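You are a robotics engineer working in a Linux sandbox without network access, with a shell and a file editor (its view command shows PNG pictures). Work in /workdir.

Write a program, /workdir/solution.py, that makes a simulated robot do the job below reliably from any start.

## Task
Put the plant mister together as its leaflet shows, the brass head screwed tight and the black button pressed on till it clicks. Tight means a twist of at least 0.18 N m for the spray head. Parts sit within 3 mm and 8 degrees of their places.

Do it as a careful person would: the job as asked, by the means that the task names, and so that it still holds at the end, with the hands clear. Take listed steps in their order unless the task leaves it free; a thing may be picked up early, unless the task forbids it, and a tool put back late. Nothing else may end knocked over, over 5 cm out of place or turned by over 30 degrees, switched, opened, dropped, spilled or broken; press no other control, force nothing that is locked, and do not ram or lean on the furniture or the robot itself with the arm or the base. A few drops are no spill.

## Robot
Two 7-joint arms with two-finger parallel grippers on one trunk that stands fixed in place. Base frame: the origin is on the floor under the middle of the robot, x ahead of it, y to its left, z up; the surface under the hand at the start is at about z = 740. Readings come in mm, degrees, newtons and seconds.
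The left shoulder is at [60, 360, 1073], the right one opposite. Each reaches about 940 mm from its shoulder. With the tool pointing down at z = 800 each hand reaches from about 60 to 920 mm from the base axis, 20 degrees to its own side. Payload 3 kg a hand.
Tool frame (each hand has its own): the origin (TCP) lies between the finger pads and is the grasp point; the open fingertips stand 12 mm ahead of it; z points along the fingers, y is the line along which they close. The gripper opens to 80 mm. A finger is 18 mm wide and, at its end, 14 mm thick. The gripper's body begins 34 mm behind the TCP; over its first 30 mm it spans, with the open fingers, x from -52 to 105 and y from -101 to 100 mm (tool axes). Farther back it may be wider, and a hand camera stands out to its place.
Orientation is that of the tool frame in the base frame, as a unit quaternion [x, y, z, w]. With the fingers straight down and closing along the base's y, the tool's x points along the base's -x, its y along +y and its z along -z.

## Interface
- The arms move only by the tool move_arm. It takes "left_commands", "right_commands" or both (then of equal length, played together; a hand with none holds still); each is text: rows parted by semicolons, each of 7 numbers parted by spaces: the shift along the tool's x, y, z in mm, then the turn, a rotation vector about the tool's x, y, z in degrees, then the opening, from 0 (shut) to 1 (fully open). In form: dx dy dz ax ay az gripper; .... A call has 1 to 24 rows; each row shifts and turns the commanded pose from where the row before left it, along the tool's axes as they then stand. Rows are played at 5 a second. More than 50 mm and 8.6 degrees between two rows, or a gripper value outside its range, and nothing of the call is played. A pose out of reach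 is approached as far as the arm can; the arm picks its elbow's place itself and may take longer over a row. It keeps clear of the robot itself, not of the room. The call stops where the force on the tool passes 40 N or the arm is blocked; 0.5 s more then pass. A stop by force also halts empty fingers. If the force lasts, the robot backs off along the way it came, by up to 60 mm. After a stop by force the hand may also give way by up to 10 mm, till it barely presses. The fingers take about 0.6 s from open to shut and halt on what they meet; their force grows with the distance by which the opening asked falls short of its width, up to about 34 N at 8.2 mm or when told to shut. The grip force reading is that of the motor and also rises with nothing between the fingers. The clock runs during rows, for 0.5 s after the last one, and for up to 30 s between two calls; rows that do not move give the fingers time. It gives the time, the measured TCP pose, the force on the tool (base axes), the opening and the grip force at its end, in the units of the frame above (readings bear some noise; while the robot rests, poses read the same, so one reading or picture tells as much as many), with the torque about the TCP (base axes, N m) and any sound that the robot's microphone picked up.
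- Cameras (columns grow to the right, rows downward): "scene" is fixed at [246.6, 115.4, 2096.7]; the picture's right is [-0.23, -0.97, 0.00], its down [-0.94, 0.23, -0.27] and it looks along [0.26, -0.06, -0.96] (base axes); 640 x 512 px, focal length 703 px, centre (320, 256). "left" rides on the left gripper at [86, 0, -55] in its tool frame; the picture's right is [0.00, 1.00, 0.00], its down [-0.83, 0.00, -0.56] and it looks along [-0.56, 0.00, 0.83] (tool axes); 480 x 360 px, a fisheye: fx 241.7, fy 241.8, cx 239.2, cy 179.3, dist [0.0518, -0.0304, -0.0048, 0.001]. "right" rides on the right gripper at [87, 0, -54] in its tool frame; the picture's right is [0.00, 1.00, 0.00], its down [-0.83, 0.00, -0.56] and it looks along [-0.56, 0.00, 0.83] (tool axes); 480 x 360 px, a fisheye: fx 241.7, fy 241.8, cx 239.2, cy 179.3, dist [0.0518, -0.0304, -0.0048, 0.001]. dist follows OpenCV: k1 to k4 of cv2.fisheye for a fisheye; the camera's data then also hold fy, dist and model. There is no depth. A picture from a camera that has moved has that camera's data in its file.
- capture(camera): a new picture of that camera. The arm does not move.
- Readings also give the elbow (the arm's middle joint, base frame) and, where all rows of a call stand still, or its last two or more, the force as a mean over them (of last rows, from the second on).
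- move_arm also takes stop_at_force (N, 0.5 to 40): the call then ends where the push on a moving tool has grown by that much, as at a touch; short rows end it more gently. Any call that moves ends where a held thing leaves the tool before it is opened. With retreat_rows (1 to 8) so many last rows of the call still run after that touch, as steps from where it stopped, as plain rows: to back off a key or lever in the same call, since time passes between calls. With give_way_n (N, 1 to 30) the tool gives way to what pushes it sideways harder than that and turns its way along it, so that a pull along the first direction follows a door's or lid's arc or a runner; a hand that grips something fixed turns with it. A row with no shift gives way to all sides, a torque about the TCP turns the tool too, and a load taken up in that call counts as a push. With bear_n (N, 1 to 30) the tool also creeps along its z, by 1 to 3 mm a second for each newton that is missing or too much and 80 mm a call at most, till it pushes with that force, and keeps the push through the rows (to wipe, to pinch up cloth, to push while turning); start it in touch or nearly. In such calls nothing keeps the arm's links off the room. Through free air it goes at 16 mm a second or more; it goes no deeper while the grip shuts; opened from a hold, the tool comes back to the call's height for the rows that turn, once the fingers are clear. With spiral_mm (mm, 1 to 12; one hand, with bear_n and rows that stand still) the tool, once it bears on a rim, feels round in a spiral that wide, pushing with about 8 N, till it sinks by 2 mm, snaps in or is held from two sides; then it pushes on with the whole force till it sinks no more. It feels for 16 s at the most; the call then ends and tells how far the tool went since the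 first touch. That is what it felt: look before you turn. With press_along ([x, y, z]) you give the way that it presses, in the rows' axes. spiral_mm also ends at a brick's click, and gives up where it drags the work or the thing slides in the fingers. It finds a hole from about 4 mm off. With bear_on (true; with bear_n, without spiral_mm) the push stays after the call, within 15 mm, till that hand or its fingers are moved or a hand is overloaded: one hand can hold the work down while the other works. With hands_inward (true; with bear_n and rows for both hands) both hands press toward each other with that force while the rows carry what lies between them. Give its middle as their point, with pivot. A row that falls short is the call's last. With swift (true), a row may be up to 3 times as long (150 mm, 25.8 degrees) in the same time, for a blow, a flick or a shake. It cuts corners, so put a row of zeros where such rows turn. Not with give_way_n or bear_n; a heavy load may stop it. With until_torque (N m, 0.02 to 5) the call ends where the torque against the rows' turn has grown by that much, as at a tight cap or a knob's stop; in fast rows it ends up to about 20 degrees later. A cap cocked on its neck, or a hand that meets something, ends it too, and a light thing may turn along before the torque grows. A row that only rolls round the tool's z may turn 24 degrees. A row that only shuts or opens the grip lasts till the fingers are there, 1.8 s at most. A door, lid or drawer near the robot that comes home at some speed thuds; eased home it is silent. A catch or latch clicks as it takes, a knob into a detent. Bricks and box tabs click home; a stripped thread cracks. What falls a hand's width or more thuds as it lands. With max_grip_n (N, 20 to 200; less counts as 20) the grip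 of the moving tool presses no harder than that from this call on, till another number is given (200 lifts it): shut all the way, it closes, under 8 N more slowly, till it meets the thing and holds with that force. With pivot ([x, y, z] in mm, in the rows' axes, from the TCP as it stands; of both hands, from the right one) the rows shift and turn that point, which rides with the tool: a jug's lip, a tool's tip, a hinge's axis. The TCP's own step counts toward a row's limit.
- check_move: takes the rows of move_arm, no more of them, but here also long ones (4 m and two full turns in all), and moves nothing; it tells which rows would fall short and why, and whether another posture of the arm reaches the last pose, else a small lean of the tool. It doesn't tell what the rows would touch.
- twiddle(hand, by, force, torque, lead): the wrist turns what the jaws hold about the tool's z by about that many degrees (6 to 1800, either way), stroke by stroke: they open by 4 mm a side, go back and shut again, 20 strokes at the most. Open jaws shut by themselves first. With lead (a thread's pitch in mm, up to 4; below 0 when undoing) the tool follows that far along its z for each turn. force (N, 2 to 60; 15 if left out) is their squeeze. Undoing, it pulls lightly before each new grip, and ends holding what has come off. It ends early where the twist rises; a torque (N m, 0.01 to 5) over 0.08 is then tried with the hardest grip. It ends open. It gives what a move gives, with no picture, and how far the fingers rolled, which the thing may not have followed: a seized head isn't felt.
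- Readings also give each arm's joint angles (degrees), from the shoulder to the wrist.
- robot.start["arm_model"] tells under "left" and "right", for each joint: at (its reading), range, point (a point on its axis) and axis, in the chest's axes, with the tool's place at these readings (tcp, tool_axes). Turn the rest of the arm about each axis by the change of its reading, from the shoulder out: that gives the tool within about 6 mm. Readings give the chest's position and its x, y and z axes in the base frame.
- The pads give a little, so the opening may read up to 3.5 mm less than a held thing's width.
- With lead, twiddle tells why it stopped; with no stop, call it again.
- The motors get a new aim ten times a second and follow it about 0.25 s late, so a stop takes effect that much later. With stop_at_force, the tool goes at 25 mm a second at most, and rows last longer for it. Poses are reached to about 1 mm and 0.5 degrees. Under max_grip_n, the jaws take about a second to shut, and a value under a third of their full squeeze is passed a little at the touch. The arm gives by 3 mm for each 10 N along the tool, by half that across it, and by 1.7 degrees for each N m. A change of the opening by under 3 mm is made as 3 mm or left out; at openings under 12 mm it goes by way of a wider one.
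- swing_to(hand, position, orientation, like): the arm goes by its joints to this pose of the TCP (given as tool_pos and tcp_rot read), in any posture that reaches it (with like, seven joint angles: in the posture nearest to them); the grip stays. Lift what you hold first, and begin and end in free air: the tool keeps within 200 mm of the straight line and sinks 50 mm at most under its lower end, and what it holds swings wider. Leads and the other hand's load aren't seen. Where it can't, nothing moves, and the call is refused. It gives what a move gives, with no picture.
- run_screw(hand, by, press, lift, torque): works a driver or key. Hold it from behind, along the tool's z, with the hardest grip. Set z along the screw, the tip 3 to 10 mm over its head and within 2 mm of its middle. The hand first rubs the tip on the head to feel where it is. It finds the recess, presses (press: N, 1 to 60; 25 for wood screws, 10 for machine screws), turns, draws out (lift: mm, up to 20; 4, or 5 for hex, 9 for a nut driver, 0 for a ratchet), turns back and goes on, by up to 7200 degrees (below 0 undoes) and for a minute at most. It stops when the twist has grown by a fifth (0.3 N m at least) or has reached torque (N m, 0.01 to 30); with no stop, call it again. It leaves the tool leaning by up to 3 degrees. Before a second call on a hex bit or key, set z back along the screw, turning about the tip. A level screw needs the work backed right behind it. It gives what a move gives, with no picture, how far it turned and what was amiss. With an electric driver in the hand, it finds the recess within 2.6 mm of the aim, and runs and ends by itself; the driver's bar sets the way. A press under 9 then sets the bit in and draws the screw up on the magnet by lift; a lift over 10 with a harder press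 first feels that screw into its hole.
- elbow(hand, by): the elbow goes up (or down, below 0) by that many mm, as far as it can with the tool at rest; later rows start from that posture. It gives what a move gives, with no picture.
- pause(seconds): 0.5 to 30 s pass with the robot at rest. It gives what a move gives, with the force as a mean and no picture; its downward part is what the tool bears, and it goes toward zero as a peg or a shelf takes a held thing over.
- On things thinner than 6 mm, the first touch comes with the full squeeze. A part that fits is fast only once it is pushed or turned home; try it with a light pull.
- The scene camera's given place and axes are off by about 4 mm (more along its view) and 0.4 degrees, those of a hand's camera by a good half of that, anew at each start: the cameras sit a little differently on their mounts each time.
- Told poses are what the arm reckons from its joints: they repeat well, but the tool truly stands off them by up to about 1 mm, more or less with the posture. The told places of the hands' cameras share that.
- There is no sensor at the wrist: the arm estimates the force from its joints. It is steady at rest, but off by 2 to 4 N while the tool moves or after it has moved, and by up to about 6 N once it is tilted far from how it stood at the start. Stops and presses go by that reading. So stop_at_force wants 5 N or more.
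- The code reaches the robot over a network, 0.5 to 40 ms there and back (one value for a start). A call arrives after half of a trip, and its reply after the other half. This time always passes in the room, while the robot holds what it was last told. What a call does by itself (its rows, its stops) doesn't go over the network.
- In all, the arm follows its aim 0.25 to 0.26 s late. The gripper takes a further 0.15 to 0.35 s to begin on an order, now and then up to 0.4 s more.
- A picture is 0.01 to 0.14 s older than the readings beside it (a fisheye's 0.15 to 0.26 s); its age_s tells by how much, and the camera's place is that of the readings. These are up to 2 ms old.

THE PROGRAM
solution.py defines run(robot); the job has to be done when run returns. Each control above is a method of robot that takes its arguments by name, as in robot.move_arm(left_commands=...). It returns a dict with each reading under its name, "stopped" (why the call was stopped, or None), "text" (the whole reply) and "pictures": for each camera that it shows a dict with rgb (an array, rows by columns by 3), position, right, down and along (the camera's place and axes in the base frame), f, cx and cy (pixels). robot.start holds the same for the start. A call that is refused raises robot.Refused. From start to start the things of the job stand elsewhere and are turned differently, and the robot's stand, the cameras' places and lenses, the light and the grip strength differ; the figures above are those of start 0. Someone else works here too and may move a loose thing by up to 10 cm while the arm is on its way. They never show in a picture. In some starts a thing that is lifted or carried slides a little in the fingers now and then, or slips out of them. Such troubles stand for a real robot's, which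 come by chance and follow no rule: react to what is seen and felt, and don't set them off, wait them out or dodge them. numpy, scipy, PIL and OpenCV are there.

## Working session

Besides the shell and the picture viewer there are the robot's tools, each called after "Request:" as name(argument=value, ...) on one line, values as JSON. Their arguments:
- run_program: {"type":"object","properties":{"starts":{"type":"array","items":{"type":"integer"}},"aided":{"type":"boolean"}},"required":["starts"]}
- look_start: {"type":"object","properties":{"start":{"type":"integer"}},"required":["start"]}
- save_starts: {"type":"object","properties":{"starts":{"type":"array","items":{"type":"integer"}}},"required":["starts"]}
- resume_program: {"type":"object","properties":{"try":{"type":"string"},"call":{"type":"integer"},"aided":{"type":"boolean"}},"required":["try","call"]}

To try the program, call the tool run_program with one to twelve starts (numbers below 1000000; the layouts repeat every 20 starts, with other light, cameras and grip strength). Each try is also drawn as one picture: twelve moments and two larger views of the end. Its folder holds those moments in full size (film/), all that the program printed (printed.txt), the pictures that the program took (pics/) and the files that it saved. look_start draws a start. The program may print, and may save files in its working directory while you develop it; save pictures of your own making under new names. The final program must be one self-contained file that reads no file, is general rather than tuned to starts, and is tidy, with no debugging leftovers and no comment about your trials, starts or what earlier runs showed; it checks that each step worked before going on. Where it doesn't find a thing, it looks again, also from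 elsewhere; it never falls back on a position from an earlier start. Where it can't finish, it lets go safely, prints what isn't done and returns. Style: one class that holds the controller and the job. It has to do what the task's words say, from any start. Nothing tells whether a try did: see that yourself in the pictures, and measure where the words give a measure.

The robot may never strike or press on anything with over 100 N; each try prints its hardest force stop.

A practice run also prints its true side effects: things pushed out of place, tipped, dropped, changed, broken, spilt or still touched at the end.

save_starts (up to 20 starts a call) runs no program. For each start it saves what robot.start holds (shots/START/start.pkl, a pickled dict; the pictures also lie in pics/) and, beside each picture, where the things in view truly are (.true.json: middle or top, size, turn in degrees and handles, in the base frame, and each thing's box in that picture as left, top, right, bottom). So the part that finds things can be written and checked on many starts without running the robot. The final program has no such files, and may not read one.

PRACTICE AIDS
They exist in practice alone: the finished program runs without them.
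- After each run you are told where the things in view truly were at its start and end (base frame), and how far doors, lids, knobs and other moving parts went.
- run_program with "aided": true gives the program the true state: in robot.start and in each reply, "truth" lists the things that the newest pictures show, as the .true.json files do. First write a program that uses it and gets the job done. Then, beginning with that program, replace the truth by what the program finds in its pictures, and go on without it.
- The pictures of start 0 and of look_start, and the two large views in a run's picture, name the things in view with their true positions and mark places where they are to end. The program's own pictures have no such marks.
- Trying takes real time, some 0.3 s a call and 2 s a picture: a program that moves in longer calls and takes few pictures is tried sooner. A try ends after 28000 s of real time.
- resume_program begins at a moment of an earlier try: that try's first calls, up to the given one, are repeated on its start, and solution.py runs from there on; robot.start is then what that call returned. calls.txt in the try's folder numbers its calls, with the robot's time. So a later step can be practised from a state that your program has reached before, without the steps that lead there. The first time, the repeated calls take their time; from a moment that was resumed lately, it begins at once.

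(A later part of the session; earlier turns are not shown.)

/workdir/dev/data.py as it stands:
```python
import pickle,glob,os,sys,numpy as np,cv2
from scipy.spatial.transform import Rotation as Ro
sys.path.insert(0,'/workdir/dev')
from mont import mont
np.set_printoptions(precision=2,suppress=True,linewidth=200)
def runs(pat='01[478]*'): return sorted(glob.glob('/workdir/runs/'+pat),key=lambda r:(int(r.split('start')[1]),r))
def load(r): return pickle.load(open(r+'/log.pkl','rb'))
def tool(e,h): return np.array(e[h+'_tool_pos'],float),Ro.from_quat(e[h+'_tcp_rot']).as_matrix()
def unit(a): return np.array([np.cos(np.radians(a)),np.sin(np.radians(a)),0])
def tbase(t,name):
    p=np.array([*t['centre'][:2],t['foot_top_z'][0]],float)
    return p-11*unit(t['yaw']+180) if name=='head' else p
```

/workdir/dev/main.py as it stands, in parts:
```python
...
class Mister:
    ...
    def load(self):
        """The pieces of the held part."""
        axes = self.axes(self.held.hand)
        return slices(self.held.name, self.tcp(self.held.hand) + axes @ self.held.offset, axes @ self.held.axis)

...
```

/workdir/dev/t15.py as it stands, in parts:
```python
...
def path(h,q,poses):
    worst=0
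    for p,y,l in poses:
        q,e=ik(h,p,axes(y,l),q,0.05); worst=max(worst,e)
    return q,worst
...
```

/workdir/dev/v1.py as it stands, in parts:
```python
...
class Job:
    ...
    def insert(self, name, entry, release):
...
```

Request:
run_program(starts=[22,32,39,55,41,43,44,45,46,47], aided=true)

```text
start 22: the program ran to its end; ended at 423 s after 315 calls; force stops 0; side effects: none; picture: runs/032_start22/film.png
truly, at the start (base frame, mm): mister bottle middle [626.0, -205.0, 797.0], turned -109.0 degrees; pump barrel middle [649.0, -22.0, 807.0], turned -86.0 degrees; pump spring middle [651.0, -71.0, 788.0], turned -86.0 degrees; pump plunger middle [654.0, -121.0, 793.0], turned -86.0 degrees; spray head middle [550.0, -299.0, 756.0], turned 178.0 degrees; thumb button middle [561.0, -68.0, 748.0], turned 161.0 degrees; corner post middle [487.0, -510.0, 819.0], turned 0.0 degrees; corner post middle [487.0, -560.0, 819.0], turned -90.0 degrees; pump parts holder middle [651.0, -71.0, 761.0], turned -86.0 degrees; corner post middle [487.0, -610.0, 819.0], turned -90.0 degrees; mister leaflet middle [844.0, -90.0, 873.0], turned -92.0 degrees; corner post middle [487.0, -660.0, 819.0], turned -180.0 degrees; clear pane middle [637.0, -519.0, 803.0], turned 0.0 degrees; post holder middle [487.0, -585.0, 753.0], turned -90.0 degrees; clear pane middle [637.0, -563.0, 803.0], turned 0.0 degrees; clear pane middle [637.0, -607.0, 803.0], turned 0.0 degrees
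truly, at the end (base frame, mm): mister bottle middle [532.0, -176.0, 797.0], turned -159.0 degrees; pump plunger middle [532.0, -175.0, 881.0], turned -141.0 degrees; spray head middle [541.0, -181.0, 861.0], turned 153.0 degrees; thumb button middle [532.0, -175.0, 911.0], turned 150.0 degrees; corner post middle [487.0, -510.0, 819.0], turned 0.0 degrees; corner post middle [487.0, -560.0, 819.0], turned -90.0 degrees; corner post middle [487.0, -610.0, 819.0], turned -90.0 degrees; corner post middle [487.0, -660.0, 819.0], turned -180.0 degrees; post holder middle [487.0, -585.0, 753.0], turned -90.0 degrees; clear pane middle [637.0, -519.0, 803.0], turned 0.0 degrees; clear pane middle [637.0, -563.0, 803.0], turned 0.0 degrees; clear pane middle [637.0, -607.0, 803.0], turned 0.0 degrees; clear pane middle [637.0, -651.0, 803.0], turned 0.0 degrees; pane holder middle [637.0, -585.0, 753.0], turned -90.0 degrees
The mister is put together.

start 32: the program ran to its end; ended at 403 s after 288 calls; force stops 0; side effects: none; picture: runs/032_start32/film.png
truly, at the start (base frame, mm): mister bottle middle [563.0, 17.0, 797.0], turned 175.0 degrees; pump barrel middle [757.0, 162.0, 807.0], turned -90.0 degrees; pump spring middle [756.0, 113.0, 788.0], turned -90.0 degrees; pump plunger middle [755.0, 63.0, 793.0], turned -90.0 degrees; spray head middle [607.0, -97.0, 756.0], turned 12.0 degrees; thumb button middle [617.0, -174.0, 748.0], turned 175.0 degrees; corner post middle [537.0, -410.0, 819.0], turned 0.0 degrees; corner post middle [537.0, -460.0, 819.0], turned -90.0 degrees; clear pane middle [687.0, -419.0, 803.0], turned 0.0 degrees; pump parts holder middle [756.0, 113.0, 761.0], turned -90.0 degrees; corner post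 middle [537.0, -510.0, 819.0], turned -90.0 degrees; clear pane middle [687.0, -463.0, 803.0], turned 0.0 degrees; clear pane middle [687.0, -507.0, 803.0], turned 0.0 degrees; post holder middle [537.0, -485.0, 753.0], turned -90.0 degrees; corner post middle [537.0, -560.0, 819.0], turned 180.0 degrees; pane holder middle [687.0, -485.0, 753.0], turned -90.0 degrees
truly, at the end (base frame, mm): mister bottle middle [565.0, 25.0, 797.0], turned -61.0 degrees; pump plunger middle [566.0, 25.0, 881.0], turned -67.0 degrees; spray head middle [576.0, 22.0, 861.0], turned 165.0 degrees; thumb button middle [566.0, 25.0, 911.0], turned -177.0 degrees; corner post middle [537.0, -460.0, 819.0], turned -90.0 degrees; corner post middle [537.0, -510.0, 819.0], turned -90.0 degrees; corner post middle [537.0, -410.0, 819.0], turned 0.0 degrees; corner post middle [537.0, -560.0, 819.0], turned 180.0 degrees; post holder middle [537.0, -485.0, 753.0], turned -90.0 degrees; clear pane middle [687.0, -463.0, 803.0], turned 0.0 degrees; clear pane middle [687.0, -507.0, 803.0], turned 0.0 degrees; clear pane middle [687.0, -419.0, 803.0], turned 0.0 degrees; clear pane middle [687.0, -551.0, 803.0], turned 0.0 degrees; pane holder middle [687.0, -485.0, 753.0], turned -90.0 degrees
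The mister is put together.

start 39: the program ran to its end; ended at 487 s after 347 calls; force stops 0; side effects: none; picture: runs/032_start39/film.png
truly, at the start (base frame, mm): mister bottle middle [701.0, -335.0, 797.0], turned 27.0 degrees; pump barrel middle [665.0, 38.0, 807.0], turned -72.0 degrees; pump spring middle [678.0, -9.0, 788.0], turned -72.0 degrees; pump plunger middle [694.0, -57.0, 793.0], turned -72.0 degrees; spray head middle [773.0, 71.0, 756.0], turned 100.0 degrees; thumb button middle [683.0, -183.0, 748.0], turned 83.0 degrees; corner post middle [587.0, -460.0, 819.0], turned 0.0 degrees; corner post middle [587.0, -510.0, 819.0], turned -90.0 degrees; corner post middle [587.0, -560.0, 819.0], turned -90.0 degrees; pump parts holder middle [678.0, -9.0, 761.0], turned -72.0 degrees; clear pane middle [737.0, -469.0, 803.0], turned 0.0 degrees; post holder middle [587.0, -535.0, 753.0], turned -90.0 degrees; corner post middle [587.0, -610.0, 819.0], turned -180.0 degrees; clear pane middle [737.0, -513.0, 803.0], turned 0.0 degrees
truly, at the end (base frame, mm): mister bottle middle [540.0, -171.0, 797.0], turned 131.0 degrees; pump plunger middle [540.0, -171.0, 881.0], turned 78.0 degrees; spray head middle [550.0, -177.0, 861.0], turned 151.0 degrees; thumb button middle [540.0, -171.0, 911.0], turned 103.0 degrees; corner post middle [587.0, -460.0, 819.0], turned 0.0 degrees; corner post middle [587.0, -510.0, 819.0], turned -90.0 degrees; corner post middle [587.0, -560.0, 819.0], turned -90.0 degrees; corner post middle [587.0, -610.0, 819.0], turned -180.0 degrees; post holder middle [587.0, -535.0, 753.0], turned -90.0 degrees; clear pane middle [737.0, -469.0, 803.0], turned 0.0 degrees; clear pane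 middle [737.0, -513.0, 803.0], turned 0.0 degrees; clear pane middle [737.0, -557.0, 803.0], turned 0.0 degrees
The mister is put together.

start 55: the program ran to its end; ended at 395 s after 294 calls; force stops 0; side effects: none; picture: runs/032_start55/film.png
truly, at the start (base frame, mm): mister bottle middle [689.0, -19.0, 797.0], turned -167.0 degrees; pump barrel middle [524.0, 114.0, 807.0], turned -61.0 degrees; pump spring middle [546.0, 70.0, 788.0], turned -61.0 degrees; pump plunger middle [570.0, 26.0, 793.0], turned -61.0 degrees; spray head middle [638.0, -122.0, 756.0], turned 43.0 degrees; thumb button middle [689.0, -264.0, 748.0], turned 136.0 degrees; pump parts holder middle [546.0, 70.0, 761.0], turned -61.0 degrees; corner post middle [487.0, -510.0, 819.0], turned 0.0 degrees; corner post middle [487.0, -560.0, 819.0], turned -90.0 degrees; clear pane middle [637.0, -519.0, 803.0], turned 0.0 degrees; clear pane middle [637.0, -563.0, 803.0], turned 0.0 degrees; corner post middle [487.0, -610.0, 819.0], turned -90.0 degrees
truly, at the end (base frame, mm): mister bottle middle [702.0, -9.0, 797.0], turned -25.0 degrees; pump plunger middle [702.0, -9.0, 881.0], turned 70.0 degrees; spray head middle [712.0, -11.0, 861.0], turned 167.0 degrees; thumb button middle [702.0, -9.0, 911.0], turned 146.0 degrees; corner post middle [487.0, -510.0, 819.0], turned 0.0 degrees; corner post middle [487.0, -560.0, 819.0], turned -90.0 degrees; corner post middle [487.0, -610.0, 819.0], turned -90.0 degrees; corner post middle [487.0, -660.0, 819.0], turned -180.0 degrees; post holder middle [487.0, -585.0, 753.0], turned -90.0 degrees; clear pane middle [637.0, -519.0, 803.0], turned 0.0 degrees; clear pane middle [637.0, -563.0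, 803.0], turned 0.0 degrees; clear pane middle [637.0, -607.0, 803.0], turned 0.0 degrees; clear pane middle [637.0, -651.0, 803.0], turned 0.0 degrees; pane holder middle [637.0, -585.0, 753.0], turned -90.0 degrees
The mister is put together.

start 41: the program ran to its end; ended at 414 s after 300 calls; force stops 0; side effects: none; picture: runs/032_start41/film.png
truly, at the start (base frame, mm): mister bottle middle [600.0, 149.0, 797.0], turned -120.0 degrees; pump barrel middle [724.0, 272.0, 807.0], turned -70.0 degrees; pump spring middle [739.0, 225.0, 788.0], turned -70.0 degrees; pump plunger middle [756.0, 178.0, 793.0], turned -70.0 degrees; spray head middle [723.0, -47.0, 756.0], turned -161.0 degrees; thumb button middle [789.0, -202.0, 748.0], turned -87.0 degrees; corner post middle [587.0, -360.0, 819.0], turned 0.0 degrees; clear pane middle [737.0, -369.0, 803.0], turned 0.0 degrees; corner post middle [587.0, -410.0, 819.0], turned -90.0 degrees; clear pane middle [737.0, -413.0, 803.0], turned 0.0 degrees; corner post middle [587.0, -460.0, 819.0], turned -90.0 degrees; clear pane middle [737.0, -457.0, 803.0], turned 0.0 degrees; pane holder middle [737.0, -435.0, 753.0], turned -90.0 degrees; post holder middle [587.0, -435.0, 753.0], turned -90.0 degrees; clear pane middle [737.0, -501.0, 803.0], turned 0.0 degrees; mister leaflet middle [954.0, 57.0, 873.0], turned -88.0 degrees
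truly, at the end (base frame, mm): mister bottle middle [620.0, 163.0, 797.0], turned -139.0 degrees; pump plunger middle [620.0, 164.0, 881.0], turned -93.0 degrees; spray head middle [631.0, 163.0, 861.0], turned 179.0 degrees; thumb button middle [620.0, 164.0, 911.0], turned -70.0 degrees; corner post middle [587.0, -460.0, 819.0], turned -90.0 degrees; corner post middle [587.0, -510.0, 819.0], turned -180.0 degrees; corner post middle [587.0, -410.0, 819.0], turned -90.0 degrees; corner post middle [587.0, -360.0, 819.0], turned 0.0 degrees; post holder middle [587.0, -435.0, 753.0], turned -90.0 degrees; clear pane middle [737.0, -501.0, 803.0], turned 0.0 degrees; clear pane middle [737.0, -457.0, 803.0], turned 0.0 degrees; clear pane middle [737.0, -413.0, 803.0], turned 0.0 degrees; clear pane middle [737.0, -369.0, 803.0], turned 0.0 degrees
The mister is put together.

start 43: the program ran to its end; ended at 248 s after 159 calls; force stops 0; side effects: mister head is still touched; picture: runs/032_start43/film.png
truly, at the start (base frame, mm): mister bottle middle [487.0, 133.0, 797.0], turned 14.0 degrees; pump barrel middle [667.0, 137.0, 807.0], turned -105.0 degrees; pump spring middle [653.0, 90.0, 788.0], turned -105.0 degrees; pump plunger middle [640.0, 41.0, 793.0], turned -105.0 degrees; spray head middle [691.0, -55.0, 756.0], turned -86.0 degrees; thumb button middle [650.0, -134.0, 748.0], turned 70.0 degrees; corner post middle [537.0, -360.0, 819.0], turned 0.0 degrees; clear pane middle [687.0, -369.0, 803.0], turned 0.0 degrees; corner post middle [537.0, -410.0, 819.0], turned -90.0 degrees; clear pane middle [687.0, -413.0, 803.0], turned 0.0 degrees; corner post middle [537.0, -460.0, 819.0], turned -90.0 degrees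; clear pane middle [687.0, -457.0, 803.0], turned 0.0 degrees; post holder middle [537.0, -435.0, 753.0], turned -90.0 degrees; corner post middle [537.0, -510.0, 819.0], turned -180.0 degrees; pane holder middle [687.0, -435.0, 753.0], turned -90.0 degrees; clear pane middle [687.0, -501.0, 803.0], turned 0.0 degrees
truly, at the end (base frame, mm): mister bottle middle [487.0, 132.0, 797.0], turned 14.0 degrees; pump barrel middle [486.0, 132.0, 811.0], turned -110.0 degrees; pump plunger middle [485.0, 132.0, 881.0], turned -106.0 degrees; spray head middle [586.0, 9.0, 1203.0], turned 7.0 degrees; thumb button middle [650.0, -134.0, 748.0], turned 70.0 degrees
Trying again: the right hand was stopped: stopped in row 3 (right hand): the held thing left the tool; the commanded pose is now the measured one.
Trying again: the right hand fell 15 mm short.
Stopped: the left hand fell 44 mm short. Not done: the head put on, the head screwed tight, the button clicked on.
The hands are not clear: the left hand fell 43 mm short.

start 44: the program ran to its end; ended at 449 s after 325 calls; force stops 0; side effects: none; picture: runs/032_start44/film.png
truly, at the start (base frame, mm): mister bottle middle [685.0, 141.0, 797.0], turned -60.0 degrees; pump barrel middle [646.0, 41.0, 807.0], turned -108.0 degrees; pump spring middle [629.0, -6.0, 788.0], turned -108.0 degrees; pump plunger middle [614.0, -53.0, 793.0], turned -108.0 degrees; spray head middle [668.0, -158.0, 756.0], turned 61.0 degrees; thumb button middle [447.0, -66.0, 748.0], turned 96.0 degrees; corner post middle [487.0, -460.0, 819.0], turned 0.0 degrees; clear pane middle [637.0, -469.0, 803.0], turned 0.0 degrees; clear pane middle [637.0, -513.0, 803.0], turned 0.0 degrees; corner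 post middle [487.0, -510.0, 819.0], turned -90.0 degrees; pump parts holder middle [629.0, -6.0, 761.0], turned -108.0 degrees; clear pane middle [637.0, -557.0, 803.0], turned 0.0 degrees; corner post middle [487.0, -560.0, 819.0], turned -90.0 degrees; pane holder middle [637.0, -535.0, 753.0], turned -90.0 degrees; clear pane middle [637.0, -601.0, 803.0], turned 0.0 degrees
truly, at the end (base frame, mm): mister bottle middle [572.0, 169.0, 797.0], turned 107.0 degrees; pump plunger middle [573.0, 169.0, 881.0], turned 64.0 degrees; spray head middle [583.0, 171.0, 861.0], turned -170.0 degrees; thumb button middle [573.0, 169.0, 911.0], turned 111.0 degrees; corner post middle [487.0, -460.0, 819.0], turned 0.0 degrees; corner post middle [487.0, -510.0, 819.0], turned -90.0 degrees; corner post middle [487.0, -560.0, 819.0], turned -90.0 degrees; corner post middle [487.0, -610.0, 819.0], turned 180.0 degrees; post holder middle [487.0, -535.0, 753.0], turned -90.0 degrees; clear pane middle [637.0, -469.0, 803.0], turned 0.0 degrees; clear pane middle [637.0, -513.0, 803.0], turned 0.0 degrees; clear pane middle [637.0, -557.0, 803.0], turned 0.0 degrees; clear pane middle [637.0, -601.0, 803.0], turned 0.0 degrees; pane holder middle [637.0, -535.0, 753.0], turned -90.0 degrees
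The mister is put together.

start 45: the program ran to its end; ended at 440 s after 316 calls; force stops 0; side effects: none; picture: runs/032_start45/film.png
truly, at the start (base frame, mm): mister bottle middle [473.0, 183.0, 797.0], turned -9.0 degrees; pump barrel middle [639.0, 121.0, 807.0], turned -86.0 degrees; pump spring middle [641.0, 72.0, 788.0], turned -86.0 degrees; pump plunger middle [645.0, 22.0, 793.0], turned -86.0 degrees; spray head middle [484.0, 13.0, 756.0], turned 171.0 degrees; thumb button middle [558.0, -37.0, 748.0], turned 146.0 degrees; corner post middle [487.0, -360.0, 819.0], turned 0.0 degrees; clear pane middle [637.0, -369.0, 803.0], turned 0.0 degrees; corner post middle [487.0, -410.0, 819.0], turned -90.0 degrees; pump parts holder middle [641.0, 72.0, 761.0], turned -86.0 degrees; clear pane middle [637.0, -413.0, 803.0], turned 0.0 degrees; corner post middle [487.0, -460.0, 819.0], turned -90.0 degrees; clear pane middle [637.0, -457.0, 803.0], turned 0.0 degrees
truly, at the end (base frame, mm): mister bottle middle [530.0, 199.0, 797.0], turned 7.0 degrees; pump plunger middle [530.0, 199.0, 881.0], turned 134.0 degrees; spray head middle [541.0, 199.0, 861.0], turned -178.0 degrees; thumb button middle [530.0, 199.0, 911.0], turned 142.0 degrees; corner post middle [487.0, -460.0, 819.0], turned -90.0 degrees; corner post middle [487.0, -510.0, 819.0], turned -180.0 degrees; corner post middle [487.0, -410.0, 819.0], turned -90.0 degrees; corner post middle [487.0, -360.0, 819.0], turned 0.0 degrees; post holder middle [487.0, -435.0, 753.0], turned -90.0 degrees; clear pane middle [637.0, -501.0, 803.0], turned 0.0 degrees; clear pane middle [637.0, -457.0, 803.0], turned 0.0 degrees; clear pane middle [637.0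, -413.0, 803.0], turned 0.0 degrees; clear pane middle [637.0, -369.0, 803.0], turned 0.0 degrees; pane holder middle [637.0, -435.0, 753.0], turned -90.0 degrees
The mister is put together.

start 46: the program ran to its end; ended at 416 s after 300 calls; force stops 0; side effects: none; picture: runs/032_start46/film.png
truly, at the start (base frame, mm): mister bottle middle [500.0, -18.0, 797.0], turned 111.0 degrees; pump barrel middle [648.0, 117.0, 807.0], turned -113.0 degrees; pump spring middle [628.0, 72.0, 788.0], turned -113.0 degrees; pump plunger middle [608.0, 26.0, 793.0], turned -113.0 degrees; spray head middle [534.0, -124.0, 756.0], turned -167.0 degrees; thumb button middle [593.0, -259.0, 748.0], turned 31.0 degrees; pump parts holder middle [628.0, 72.0, 761.0], turned -113.0 degrees; corner post middle [487.0, -460.0, 819.0], turned 0.0 degrees; corner post middle [487.0, -510.0, 819.0], turned -90.0 degrees; clear pane middle [637.0, -469.0, 803.0], turned 0.0 degrees; corner post middle [487.0, -560.0, 819.0], turned -90.0 degrees; clear pane middle [637.0, -513.0, 803.0], turned 0.0 degrees
truly, at the end (base frame, mm): mister bottle middle [525.0, 1.0, 797.0], turned 124.0 degrees; pump plunger middle [524.0, 1.0, 881.0], turned 160.0 degrees; spray head middle [535.0, -2.0, 861.0], turned 163.0 degrees; thumb button middle [524.0, 1.0, 911.0], turned 44.0 degrees; corner post middle [487.0, -460.0, 819.0], turned 0.0 degrees; corner post middle [487.0, -510.0, 819.0], turned -90.0 degrees; corner post middle [487.0, -560.0, 819.0], turned -90.0 degrees; corner post middle [487.0, -610.0, 819.0], turned 180.0 degrees; post holder middle [487.0, -535.0, 753.0], turned -90.0 degrees; clear pane middle [637.0, -469.0, 803.0], turned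 0.0 degrees; clear pane middle [637.0, -513.0, 803.0], turned 0.0 degrees; clear pane middle [637.0, -557.0, 803.0], turned 0.0 degrees; clear pane middle [637.0, -601.0, 803.0], turned 0.0 degrees; pane holder middle [637.0, -535.0, 753.0], turned -90.0 degrees
The mister is put together.

start 47: the program ran to its end; ended at 403 s after 308 calls; force stops 0; side effects: none; picture: runs/032_start47/film.png
truly, at the start (base frame, mm): mister bottle middle [598.0, -101.0, 797.0], turned 15.0 degrees; pump barrel middle [519.0, 89.0, 807.0], turned -67.0 degrees; pump spring middle [536.0, 43.0, 788.0], turned -67.0 degrees; pump plunger middle [555.0, -3.0, 793.0], turned -67.0 degrees; spray head middle [640.0, -324.0, 756.0], turned 3.0 degrees; thumb button middle [711.0, -131.0, 748.0], turned -47.0 degrees; corner post middle [487.0, -460.0, 819.0], turned 0.0 degrees; clear pane middle [637.0, -469.0, 803.0], turned 0.0 degrees; corner post middle [487.0, -510.0, 819.0], turned -90.0 degrees; clear pane middle [637.0, -513.0, 803.0], turned 0.0 degrees; corner post middle [487.0, -560.0, 819.0], turned -90.0 degrees; clear pane middle [637.0, -557.0, 803.0], turned 0.0 degrees; pump parts holder middle [536.0, 43.0, 761.0], turned -67.0 degrees; clear pane middle [637.0, -601.0, 803.0], turned 0.0 degrees; pane holder middle [637.0, -535.0, 753.0], turned -90.0 degrees; corner post middle [487.0, -610.0, 819.0], turned -180.0 degrees
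truly, at the end (base frame, mm): mister bottle middle [550.0, -157.0, 797.0], turned 171.0 degrees; pump plunger middle [550.0, -157.0, 881.0], turned 67.0 degrees; spray head middle [560.0, -161.0, 861.0], turned 161.0 degrees; thumb button middle [550.0, -157.0, 911.0], turned -47.0 degrees; corner post middle [487.0, -460.0, 819.0], turned 0.0 degrees; corner post middle [487.0, -510.0, 819.0], turned -90.0 degrees; corner post middle [487.0, -560.0, 819.0], turned -90.0 degrees; corner post middle [487.0, -610.0, 819.0], turned -180.0 degrees; post holder middle [487.0, -535.0, 753.0], turned -90.0 degrees; clear pane middle [637.0, -469.0, 803.0], turned 0.0 degrees; clear pane middle [637.0, -513.0, 803.0], turned 0.0 degrees; clear pane middle [637.0, -557.0, 803.0], turned 0.0 degrees; clear pane middle [637.0, -601.0, 803.0], turned 0.0 degrees; pane holder middle [637.0, -535.0, 753.0], turned -90.0 degrees
The mister is put together.
```

```bash
cd /workdir; grep -h -E "area" runs/032*/dev.txt | awk '{printf "%s ", $0; if (NR%2==0) print ""}'; grep -h twist runs/032*/dev.txt; cat runs/032_start43/dev.txt; cat dev/lg.py; cat dev/kin.py
```

```text
61 area empty 89.0 84 area spring True [49.5] 
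41 area empty 84.0 65 area spring True [39.25] 
64 area empty 87.75 91 area spring True [42.25] 
42 area empty 81.0 65 area spring True [51.25] 
42 area empty 77.75 66 area spring True [61.25] 
63 area empty 86.0 86 area spring True [59.25] 
63 area empty 95.0 86 area spring True [53.0] 
46 area empty 86.0 71 area spring True [55.75] 
61 area empty 93.5 86 area spring True [62.5] 
43 area empty 84.75 67 area spring True [60.0] 
282 twist 0.5 calls 23 head went 6.0 grip 34.5 h 105.0
254 twist 0.57 calls 25 head went 6.0 grip 39.2 h 105.0
288 twist 0.36 calls 28 head went 6.0 grip 30.9 h 105.0
265 twist 0.54 calls 25 head went 6.0 grip 24.4 h 105.0
289 twist 0.55 calls 25 head went 7.0 grip 20.4 h 105.0
279 twist 0.57 calls 23 head went 5.0 grip 41.8 h 105.0
265 twist 0.47 calls 28 head went 5.0 grip 32.6 h 105.0
270 twist 0.5 calls 22 head went 7.0 grip 35.5 h 105.0
258 twist 0.43 calls 28 head went 6.0 grip 32.5 h 105.0
14 survey None {'bottle': 1, 'barrel': 2, 'spring': 2, 'plunger': 1, 'head': 0, 'button': 1} nozzle 0.0
25 pick left barrel w 18.5 inhand err [-0.3 -1.3  0. ]
29 aim barrel err [-0.3 -1.7] inhand err [-1.  -0.5 -0.3]
33 lowered barrel calls 4 stops 0
38 sits barrel True 0.68 0.8 true 10.0 0
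42 area empty 77.75
52 pick left spring w 11.1 inhand err [-0.9  0.1  0. ]
56 aim spring err [ 1.3 -1. ] inhand err [-0.2 -0.3  0.1]
59 lowered spring calls 3 stops 0
66 area spring True [61.25]
77 pick left plunger w 9.2 inhand err [-0.  -0.4  0. ]
81 aim plunger err [ 2.2 -0.3] inhand err [ 0.3 -0.1 -0.4]
84 lowered plunger calls 3 stops 0
89 sits plunger True 0.94 0.5 true 110.0 0
102 pick right head w 36.6 inhand err [-0.5  0.2  0. ]
121 sits plunger True 0.77 1.6 true 110.0 0
121 find head 4 True tilt 180 true 107 err [1.1 8.8 2. ] at [570. -40. 754.]
121 survey None {'bottle': 1, 'head': 4, 'button': 1} nozzle 18.0
138 find head 3 True tilt 180 true 107 err [-5.2 13.3  2. ] at [570. -40. 754.]
138 grip left head yaw -1 lean 0 upright None w 36 room 26
146 pick left head w 38.1 inhand err [ 11.6   2.1 -48. ]
159 END {'bottle': (np.float64(0.0), np.float64(0.0), 0), 'barrel': (np.float64(1.0), np.float64(10.0), 0), 'spring': (np.float64(1.4), np.float64(78.0), 0), 'plunger': (np.float64(2.0), np.float64(110.0), 0), 'head': (np.float64(164.0), np.float64(427.0), 123), 'button': (np.float64(312.0), np.float64(0.0), 0)}
import pickle,sys,numpy as np
from scipy.spatial.transform import Rotation as Ro
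L=pickle.load(open('/workdir/runs/'+sys.argv[1]+'/log.pkl','rb'))
a,b=int(sys.argv[2]),int(sys.argv[3]); parts=sys.argv[4].split(',') if len(sys.argv)>4 else []
for e in L[a:b]:
    if e['kind']=='pause': continue
    tag=e['tag'].split('/'); s=f"{e['n']} {'/'.join(tag[-3:])[-26:]}"
    for h in (sys.argv[5].split(',') if len(sys.argv)>5 else ('left','right')):
        R=Ro.from_quat(e[h+'_tcp_rot']).as_matrix(); yaw=np.degrees(np.arctan2(R[1,1],R[0,1]))-90
        s+=f" |{h[0]}{e[h+'_tool_pos']} y{yaw%360:.0f} w{e[h+'_width']} F{[round(v) for v in e[h+'_force']]} Mz{e[h+'_moment'][2]}"
    for p in parts:
        t=e['truth'].get(p)
        if t: s+=f" {p[:2]}{[int(v) for v in t['centre']]}y{t['yaw']:.0f}t{t['tilt']}"
    print(s.replace(', ',','),(e['stopped'] or '')[:90],e['heard'] or '')
import pickle, numpy as np
from scipy.spatial.transform import Rotation
from scipy.optimize import least_squares
d=pickle.load(open('/workdir/shots/0/start.pkl','rb')); M=d['arm_model']; CH=np.array(d['chest position'])
def axes(yaw, lean=0.0): return Rotation.from_euler('ZY', [yaw, 180 + lean], degrees=True).as_matrix()
def unit(a): return np.array([np.cos(np.radians(a)),np.sin(np.radians(a)),0])
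def fk(h,q):
    m=M[h]; R=np.eye(3); t=np.zeros(3); P=[]
    for i in range(7):
        p=np.array(m['point'][i]); P.append(R@p+t+CH)
        Q=Rotation.from_rotvec(np.array(m['axis'][i])*np.radians(q[i]-m['at'][i])).as_matrix()
        t=R@(p-Q@p)+t; R=R@Q
    return R@np.array(m['tcp'])+t+CH, R@np.array(m['tool_axes']).T, np.array(P)
def ik(h,p,R,q0,w=0.02):
    lo,hi=np.array(M[h]['range']).T
    def f(q):
        a,B,_=fk(h,q); return np.r_[a-p,3*Rotation.from_matrix(R.T@B).as_rotvec(degrees=True),w*(q-q0)]
    s=least_squares(f,np.clip(q0,lo+3,hi-3),bounds=(lo+2,hi-2)); return s.x,np.linalg.norm(s.fun[:6])
```

View /workdir/runs/032_start43/film.png

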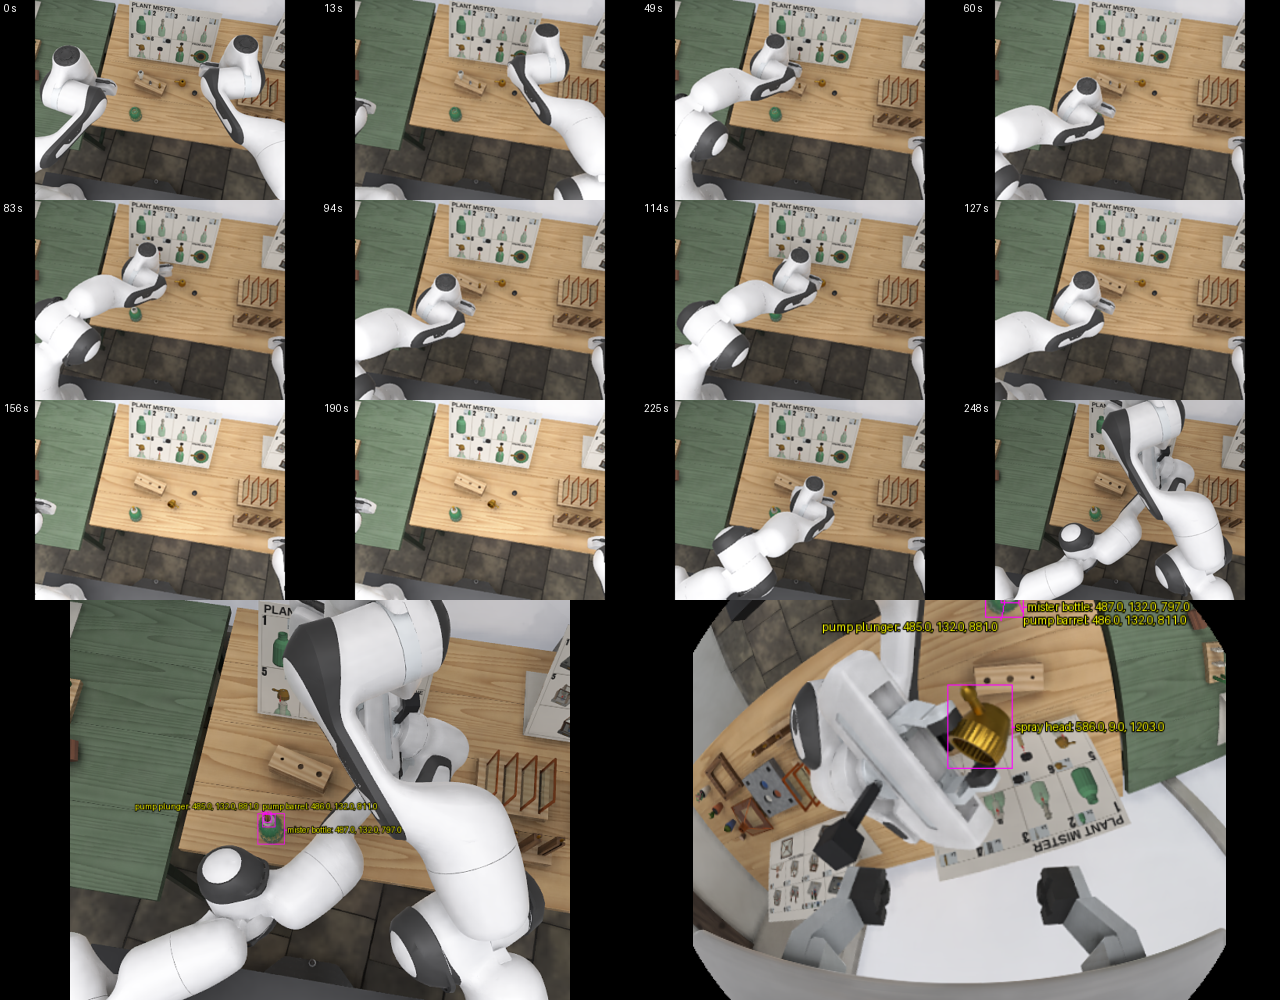

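```bash
cd /workdir; python3 dev/lg.py 032_start43 100 160 head | cut -c1-260 | grep -v capture | sed -n '1,8p;28,60p'; python3 - <<'E'
import pickle
L=pickle.load(open('/workdir/runs/032_start43/log.pkl','rb'))
for e in L[147:160]: print(e['n'], e['left_joint angles'], e['right_joint angles'], (e['text'] or '')[:200].replace('\n',' '))
import sys; sys.path.insert(0,'dev')
from kin import M
print(M['left']['range'], M['right']['range'])
E
```

```text
100 pick/move/glide |l[378.7,479.4,1049.6] y0 w29.1 F[0,1,0] Mz-0.16 |r[692.4,-65.8,779.0] y61 w62.1 F[1,1,1] Mz-0.08 he[691,-55,756]y-86t0  
101 pick/move/glide |l[378.7,479.4,1049.6] y0 w29.1 F[0,1,0] Mz-0.15 |r[691.9,-65.7,760.4] y61 w62.1 F[1,-1,1] Mz0.12 he[691,-55,756]y-86t0  
102 pick/shut_on/jaws |l[378.7,479.3,1049.6] y0 w29.1 F[0,1,0] Mz-0.15 |r[691.8,-65.6,760.3] y61 w36.6 F[1,-1,1] Mz0.1 he[691,-55,756]y-86t0  
103 carry/move/glide |l[378.9,479.3,1049.5] y0 w29.1 F[1,0,-1] Mz-0.23 |r[691.4,-65.4,972.5] y61 w36.6 F[1,1,-2] Mz0.05 he[691,-54,968]y-86t0  
104 carry/move/glide |l[378.8,479.3,1049.6] y0 w29.1 F[0,0,0] Mz-0.06 |r[647.0,-23.4,972.7] y53 w0.0 F[1,1,-1] Mz-0.09 he[579,-30,757]y58t125 stopped in row 3 (right hand): the held thing left the tool; the commanded pose is now the thud
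105 clear_hands/jaws |l[378.7,479.3,1049.6] y0 w29.1 F[0,0,0] Mz-0.05 |r[646.9,-23.2,972.8] y53 w29.9 F[0,-1,0] Mz0.11 he[570,-40,754]y62t107  
106 travel/move/glide |l[379.0,479.5,1049.5] y0 w29.1 F[-1,0,-2] Mz-0.13 |r[647.2,-23.0,1009.5] y53 w29.9 F[1,1,-2] Mz0.04 he[570,-40,754]y62t107  
107 travel/move/glide |l[378.7,479.4,1049.6] y0 w29.1 F[-1,2,-1] Mz-0.03 |r[380.3,-479.7,1050.6] y360 w29.9 F[-1,1,0] Mz-0.02 he[570,-40,754]y62t107  
133 reach_for/examine/look |l[571.3,-31.0,826.7] y322 w79.6 F[-2,2,-1] Mz-0.11 |r[379.1,-480.4,1050.1] y360 w29.9 F[0,0,-1] Mz0.0 he[570,-40,754]y62t107  
134 travel/move/glide |l[572.1,-30.9,1009.5] y322 w79.6 F[-1,1,0] Mz-0.09 |r[379.0,-480.4,1050.1] y360 w29.9 F[0,1,0] Mz0.02 he[570,-40,754]y62t107  
135 travel/move/glide |l[571.3,-31.7,1009.2] y43 w79.6 F[-2,2,-1] Mz-0.25 |r[379.1,-480.4,1050.0] y360 w29.9 F[1,1,0] Mz-0.04 he[570,-40,754]y62t107  
136 travel/move/glide |l[570.2,-31.7,828.1] y42 w79.6 F[-1,0,0] Mz-0.12 |r[378.9,-480.3,1050.2] y360 w29.9 F[0,0,0] Mz0.03 he[570,-40,754]y62t107  
138 reach_for/examine/look |l[570.3,-31.6,827.6] y42 w79.6 F[0,0,0] Mz-0.1 |r[379.1,-480.5,1050.1] y360 w29.9 F[0,0,0] Mz-0.01 he[570,-40,754]y62t107  
139 travel/move/glide |l[570.4,-32.0,1010.3] y42 w62.6 F[1,1,-2] Mz-0.01 |r[379.1,-480.5,1050.0] y360 w29.9 F[1,0,0] Mz-0.07 he[570,-40,754]y62t107  
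140 travel/move/glide |l[565.2,-26.6,1009.8] y359 w62.6 F[0,1,0] Mz-0.1 |r[379.0,-480.3,1050.2] y360 w29.9 F[1,1,0] Mz-0.09 he[570,-40,754]y62t107  
141 reach_for/move/glide |l[564.4,-26.8,816.8] y359 w62.6 F[-2,0,-2] Mz-0.2 |r[379.0,-480.4,1050.1] y360 w29.9 F[0,0,-1] Mz-0.02 he[570,-40,754]y62t107  
143 pick/reach_for/look |l[564.4,-27.1,817.0] y359 w62.6 F[-2,-1,-2] Mz-0.21 |r[379.1,-480.5,1050.1] y360 w29.9 F[1,0,-1] Mz-0.02 he[570,-40,754]y62t107  
144 pick/move/glide |l[563.8,-28.6,792.1] y359 w62.6 F[-2,0,0] Mz-0.11 |r[379.0,-480.2,1050.1] y360 w29.9 F[1,0,-1] Mz-0.09 he[570,-40,754]y62t107  
145 pick/move/glide |l[563.1,-29.0,771.5] y358 w62.6 F[-1,-2,-1] Mz0.04 |r[379.1,-480.4,1050.1] y360 w29.9 F[1,0,-1] Mz-0.12 he[570,-40,754]y62t107  
146 pick/shut_on/jaws |l[563.6,-28.8,771.2] y358 w38.1 F[-1,-2,-2] Mz-0.03 |r[379.1,-480.4,1050.1] y360 w29.9 F[1,0,-1] Mz-0.11 he[570,-41,754]y62t107  
147 travel/move/glide |l[563.0,-27.0,1010.3] y358 w38.1 F[1,1,-1] Mz-0.13 |r[379.2,-480.4,1050.0] y360 w29.9 F[2,2,0] Mz-0.14 he[569,-40,993]y62t107  
148 travel/move/glide |l[620.3,0.8,1200.1] y248 w37.9 F[-1,0,-1] Mz-0.19 |r[379.0,-480.3,1050.1] y360 w29.9 F[2,2,1] Mz-0.03 he[606,-1,1181]y-47t108  
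149 turn_over/move/glide |l[620.1,-0.1,1199.8] y247 w37.9 F[4,2,-6] Mz0.06 |r[379.1,-480.4,1050.1] y360 w29.9 F[2,1,0] Mz-0.04 he[614,18,1214]y-8t94  
150 turn_over/move/glide |l[619.3,-0.4,1200.0] y247 w37.9 F[0,0,-6] Mz-0.02 |r[379.1,-480.4,1050.1] y360 w29.9 F[2,1,0] Mz-0.03 he[611,12,1219]y2t72  
151 travel/move/glide |l[619.9,0.6,1199.6] y247 w37.9 F[2,1,-5] Mz-0.08 |r[610.7,-11.5,1314.0] y338 w62.1 F[2,1,0] Mz-0.03 he[612,13,1218]y2t72  
152 travel/move/glide |l[619.8,0.2,1199.5] y247 w37.9 F[2,1,-6] Mz-0.09 |r[610.7,-11.8,1314.1] y338 w62.1 F[2,1,0] Mz-0.04 he[612,12,1218]y2t72  
153 carry/move/glide |l[619.8,0.2,1199.5] y247 w37.9 F[2,1,-6] Mz-0.1 |r[610.8,-11.8,1314.0] y338 w62.1 F[2,1,0] Mz-0.06 he[612,12,1218]y2t72  
154 carry/move/glide |l[602.8,-7.9,1199.3] y280 w37.9 F[4,0,-2] Mz0.31 |r[610.9,-11.6,1314.0] y338 w62.1 F[-1,0,-1] Mz-0.08 he[587,9,1204]y8t123  
155 carry/move/glide |l[602.3,-8.1,1198.1] y280 w37.9 F[5,1,-4] Mz0.43 |r[610.7,-11.8,1314.0] y338 w62.1 F[0,0,0] Mz-0.16 he[587,9,1203]y7t123  
156 carry/move/glide |l[602.3,-8.0,1198.2] y280 w37.9 F[5,1,-4] Mz0.41 |r[610.7,-11.7,1314.0] y338 w62.1 F[0,0,0] Mz-0.14 he[587,9,1203]y7t123  
157 carry/move/glide |l[601.3,-7.9,1198.1] y280 w37.9 F[5,0,-4] Mz0.45 |r[610.7,-11.8,1314.0] y338 w62.1 F[0,0,-1] Mz-0.15 he[586,9,1203]y7t123  
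158 carry/move/glide |l[601.3,-7.9,1198.1] y280 w37.9 F[5,0,-4] Mz0.47 |r[610.7,-11.8,1314.0] y338 w62.1 F[0,0,-1] Mz-0.14 he[586,9,1203]y7t123  
159 carry/move/glide |l[601.3,-7.9,1198.1] y280 w37.9 F[5,0,-4] Mz0.46 |r[610.7,-11.8,1314.0] y338 w62.1 F[0,0,0] Mz-0.17 he[586,9,1203]y7t123  
147 [69.7, 21.9, -36.1, 102.9, 14.8, 60.2, 26.3] [6.7, -40.2, -26.0, 155.5, -18.6, 63.0, -5.0] time: 226.8 left_tool_pos: [563.0, -27.0, 1010.3] left_tcp_rot: [0.016, 1.0, 0.001, -0.002] left_force: [0.9, 0.8, -1.0] left_moment: [-0.09, -0.04, -0.13] left_width: 38.1 left_gripper_force: 22.8 le
148 [49.8, 22.5, -23.1, 70.8, 8.8, 88.4, -84.2] [6.7, -40.2, -26.0, 155.5, -18.6, 63.0, -5.0] time: 230.2 left_tool_pos: [620.3, 0.8, 1200.1] left_tcp_rot: [0.83, 0.558, -0.001, 0.001] left_force: [-0.9, 0.0, -1.4] left_moment: [0.09, -0.19, -0.19] left_width: 37.9 left_gripper_force: 22.3 lef
149 [84.8, 66.7, -59.8, 87.6, -93.0, 109.4, -67.6] [6.7, -40.2, -26.0, 155.5, -18.6, 63.0, -5.0] time: 234.8 left_tool_pos: [620.1, -0.1, 1199.8] left_tcp_rot: [0.169, 0.115, 0.815, -0.541] left_force: [3.7, 1.9, -6.2] left_moment: [1.61, -0.24, 0.06] left_width: 37.9 left_gripper_force: 22.6 lef
150 [84.4, 75.1, -67.1, 93.4, -104.4, 112.9, -64.0] [6.7, -40.2, -26.0, 155.5, -18.6, 63.0, -5.0] time: 235.9 left_tool_pos: [619.3, -0.4, 1200.0] left_tcp_rot: [0.002, 0.002, 0.834, -0.552] left_force: [0.4, 0.1, -5.9] left_moment: [1.31, -0.17, -0.02] left_width: 37.9 left_gripper_force: 22.5 le
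151 [84.3, 75.1, -67.1, 93.3, -104.3, 112.9, -64.0] [30.3, 37.6, 5.9, 25.6, -3.8, 116.7, 54.9] time: 240.1 left_tool_pos: [619.9, 0.6, 1199.6] left_tcp_rot: [0.002, 0.003, 0.833, -0.553] left_force: [2.2, 0.9, -5.4] left_moment: [1.41, -0.12, -0.08] left_width: 37.9 left_gripper_force: 22.3 lef
152 [84.4, 75.1, -67.1, 93.3, -104.3, 112.9, -64.0] [30.3, 37.5, 5.9, 25.6, -3.8, 116.7, 54.9] time: 240.8 left_tool_pos: [619.8, 0.2, 1199.5] left_tcp_rot: [0.002, 0.003, 0.834, -0.552] left_force: [2.2, 1.0, -5.5] left_moment: [1.42, -0.13, -0.09] left_width: 37.9 left_gripper_force: 22.3 lef
153 [84.3, 75.1, -67.1, 93.3, -104.3, 112.9, -64.0] [30.3, 37.6, 5.9, 25.6, -3.8, 116.7, 54.9] time: 241.7 left_tool_pos: [619.8, 0.2, 1199.5] left_tcp_rot: [0.002, 0.003, 0.834, -0.552] left_force: [2.2, 1.0, -5.5] left_moment: [1.42, -0.15, -0.1] left_width: 37.9 left_gripper_force: 22.4 left
154 [57.1, 87.4, -64.7, 21.0, -68.6, 131.8, -118.0] [30.3, 37.8, 5.9, 25.2, -3.8, 116.9, 54.9] time: 244.4 left_tool_pos: [602.8, -7.9, 1199.3] left_tcp_rot: [-0.291, -0.348, -0.57, 0.685] left_force: [3.9, -0.4, -2.4] left_moment: [1.22, -0.03, 0.31] left_width: 37.9 left_gripper_force: 22.1 l
155 [58.7, 87.0, -66.5, 23.4, -65.7, 131.2, -116.7] [30.3, 37.9, 5.9, 24.9, -3.8, 117.1, 54.9] time: 245.4 left_tool_pos: [602.3, -8.1, 1198.1] left_tcp_rot: [-0.295, -0.351, -0.569, 0.683] left_force: [5.4, 0.6, -3.6] left_moment: [1.25, 0.09, 0.43] left_width: 37.9 left_gripper_force: 21.9 le
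156 [58.7, 87.0, -66.5, 23.4, -65.7, 131.2, -116.7] [30.3, 38.0, 5.9, 24.8, -3.8, 117.1, 54.9] time: 246.1 left_tool_pos: [602.3, -8.0, 1198.2] left_tcp_rot: [-0.294, -0.35, -0.57, 0.683] left_force: [5.3, 0.6, -3.5] left_moment: [1.23, 0.08, 0.41] left_width: 37.9 left_gripper_force: 22.1 left
157 [58.7, 87.0, -66.5, 23.3, -65.7, 131.4, -116.7] [30.3, 38.0, 5.9, 24.8, -3.8, 117.1, 54.9] time: 247.0 left_tool_pos: [601.3, -7.9, 1198.1] left_tcp_rot: [-0.294, -0.351, -0.569, 0.683] left_force: [4.6, 0.0, -3.6] left_moment: [1.19, 0.03, 0.45] left_width: 37.9 left_gripper_force: 22.5 le
158 [58.7, 87.0, -66.5, 23.3, -65.7, 131.4, -116.7] [30.3, 38.0, 5.9, 24.8, -3.8, 117.1, 54.9] time: 247.7 left_tool_pos: [601.3, -7.9, 1198.1] left_tcp_rot: [-0.294, -0.351, -0.569, 0.683] left_force: [4.6, 0.0, -3.6] left_moment: [1.19, 0.03, 0.47] left_width: 37.9 left_gripper_force: 22.0 le
159 [58.7, 87.0, -66.5, 23.3, -65.7, 131.4, -116.7] [30.3, 38.0, 5.9, 24.8, -3.8, 117.1, 54.9] time: 248.4 left_tool_pos: [601.3, -7.9, 1198.1] left_tcp_rot: [-0.294, -0.351, -0.569, 0.683] left_force: [4.6, -0.1, -3.6] left_moment: [1.19, 0.03, 0.46] left_width: 37.9 left_gripper_force: 22.4 l
[[-164.0, 164.0], [-99.0, 99.0], [-164.0, 164.0], [6.0, 174.0], [-164.0, 164.0], [-33.0, 179.0], [-209.0, 119.0]] [[-164.0, 164.0], [-99.0, 99.0], [-164.0, 164.0], [6.0, 174.0], [-164.0, 164.0], [-33.0, 179.0], [-209.0, 119.0]]
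```

```bash
cd /workdir; cat dev/pics.py dev/t19.py dev/t20.py; python3 dev/pics.py 032_start43:122-146
```

```text
import sys; sys.path.insert(0,'/workdir/dev')
from data import *
ims=[];lab=[]
for a in sys.argv[1:]:
    r,_,rng=a.partition(':'); L=load('/workdir/runs/'+r); lo,hi=(int(v) for v in rng.split('-')) if rng else (0,9999)
    for e in L[lo:hi+1]:
        if e['kind']=='capture':
            for k,p in e['pictures'].items(): ims.append(p['rgb']); lab.append(f"{r[9:]}:{e['n']} {k[0]} {e['tag'][-40:]}")
mont(ims[:12],'/tmp/a.png',cols=min(4,len(ims)),labels=lab); print(len(ims))
from t5 import *
import copy
def job_at(L,i):
    j=M.Mister.__new__(M.Mister); vars(j).update(copy.deepcopy({k:v for k,v in L[i]['state'].items() if k not in('first_tints',)})); return j
def views_at(L,C,i,n):
    allc=[k for k,e in enumerate(L) if e['kind']=='capture']; caps=[k for k in allc if k<=i][-n:]
    V=[view(L,k,C)[0] for k in caps]
    if n==4:
        for v,k in zip(V,allc): v.before=view(L,k,C)[0].tints
    return V
def truth_at(L,i):
    T={}
    for e in L[:i+1]: T.update(e['truth'])
    return T
if __name__=='__main__':
  ims=[]
  for r,i,n,name in (('031_start1',48,4,'barrel'),('031_start1',183,4,'spring'),('031_start2',70,4,'barrel'),('031_start8',51,4,'barrel'),('031_start8',67,3,'barrel'),('031_start5',217,4,'spring')):
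    L=load('/workdir/runs/'+r); C=cams(L); V=views_at(L,C,i,n); j=job_at(L,i); c=np.array(truth_at(L,i)[name]['centre'],float); p=M.PARTS[name]
    tb=M.chart(V); region=(M.ndimage.uniform_filter(tb.wood,31)>0.35)&(tb.leaflet<20) if n==4 else M.apart(M.GRID,c)<40
    A=M.unit(np.arange(0,360,22.5))+p.slope*M.UP
    P=M.search(V,name,region,0,(M.UP,-M.UP))+M.search(M.changes(V),name,region,0,A)
    print(r,i,name,' '.join(f"{q.score:.2f}@{M.apart(q.base+q.axis*p.length/2,c):.0f}/t{M.tilt(q.axis):.0f}" for q in sorted(P,key=lambda q:-q.score)[:7]))
    row=[cv2.resize(cv2.getRectSubPix(v.rgb,(130,130),tuple(float(x) for x in M.project(v,c[None])[0])),(170,170)) for v in V]
    ims.append(np.hstack(row))
  mont(ims,'/tmp/a.png',cols=2)
from t19 import *
import time
for r in runs('03[01]*'):
    L=load(r); C=cams(L); out=[]
    for i,e in enumerate(L):
        if e['kind']=='capture' and 'peek' in e['tag']:
            v,h,tt,R=view(L,i,C)
            if tt[2]>1000: out.append((list(e['stack'])[-1],float(M.coil_shows(v,M.raised(e['at']['bottle'],133)))))
    print(r[-10:],out)
for r,i,n,name in (('031_start1',48,4,'barrel'),('031_start1',64,3,'barrel'),('031_start1',183,4,'spring'),('031_start2',70,4,'barrel'),('031_start8',51,4,'barrel'),('031_start8',67,3,'barrel'),('031_start5',217,4,'spring'),('030_start3',161,4,'plunger'),('030_start3',176,3,'plunger')):
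    L=load('/workdir/runs/'+r); C=cams(L); V=views_at(L,C,i,n); j=job_at(L,i); j.mistaken=[]; t=truth_at(L,i)[name]; c=np.array(t['centre'],float); p=M.PARTS[name]
    tb=M.chart(V); region=(M.ndimage.uniform_filter(tb.wood,31)>0.35)&(tb.leaflet<20) if n==4 else M.apart(M.GRID,c)<40
    t0=time.time(); known=[q for o in j.at if o!=name for q in j.pieces(o)]; W=[M.masked(v,known) for v in V]
    P=j.as_laid_out(W,name,region)+j.as_fallen(W,name,region)
    print(r,i,name,t['tilt'],' '.join(f"{q.score:.2f}@{np.linalg.norm(q.base+q.axis*p.length/2-c):.0f}/t{M.tilt(q.axis):.0f}" for q in sorted(P,key=lambda q:-q.score)[:6]),f'{time.time()-t0:.0f}s')
4
```

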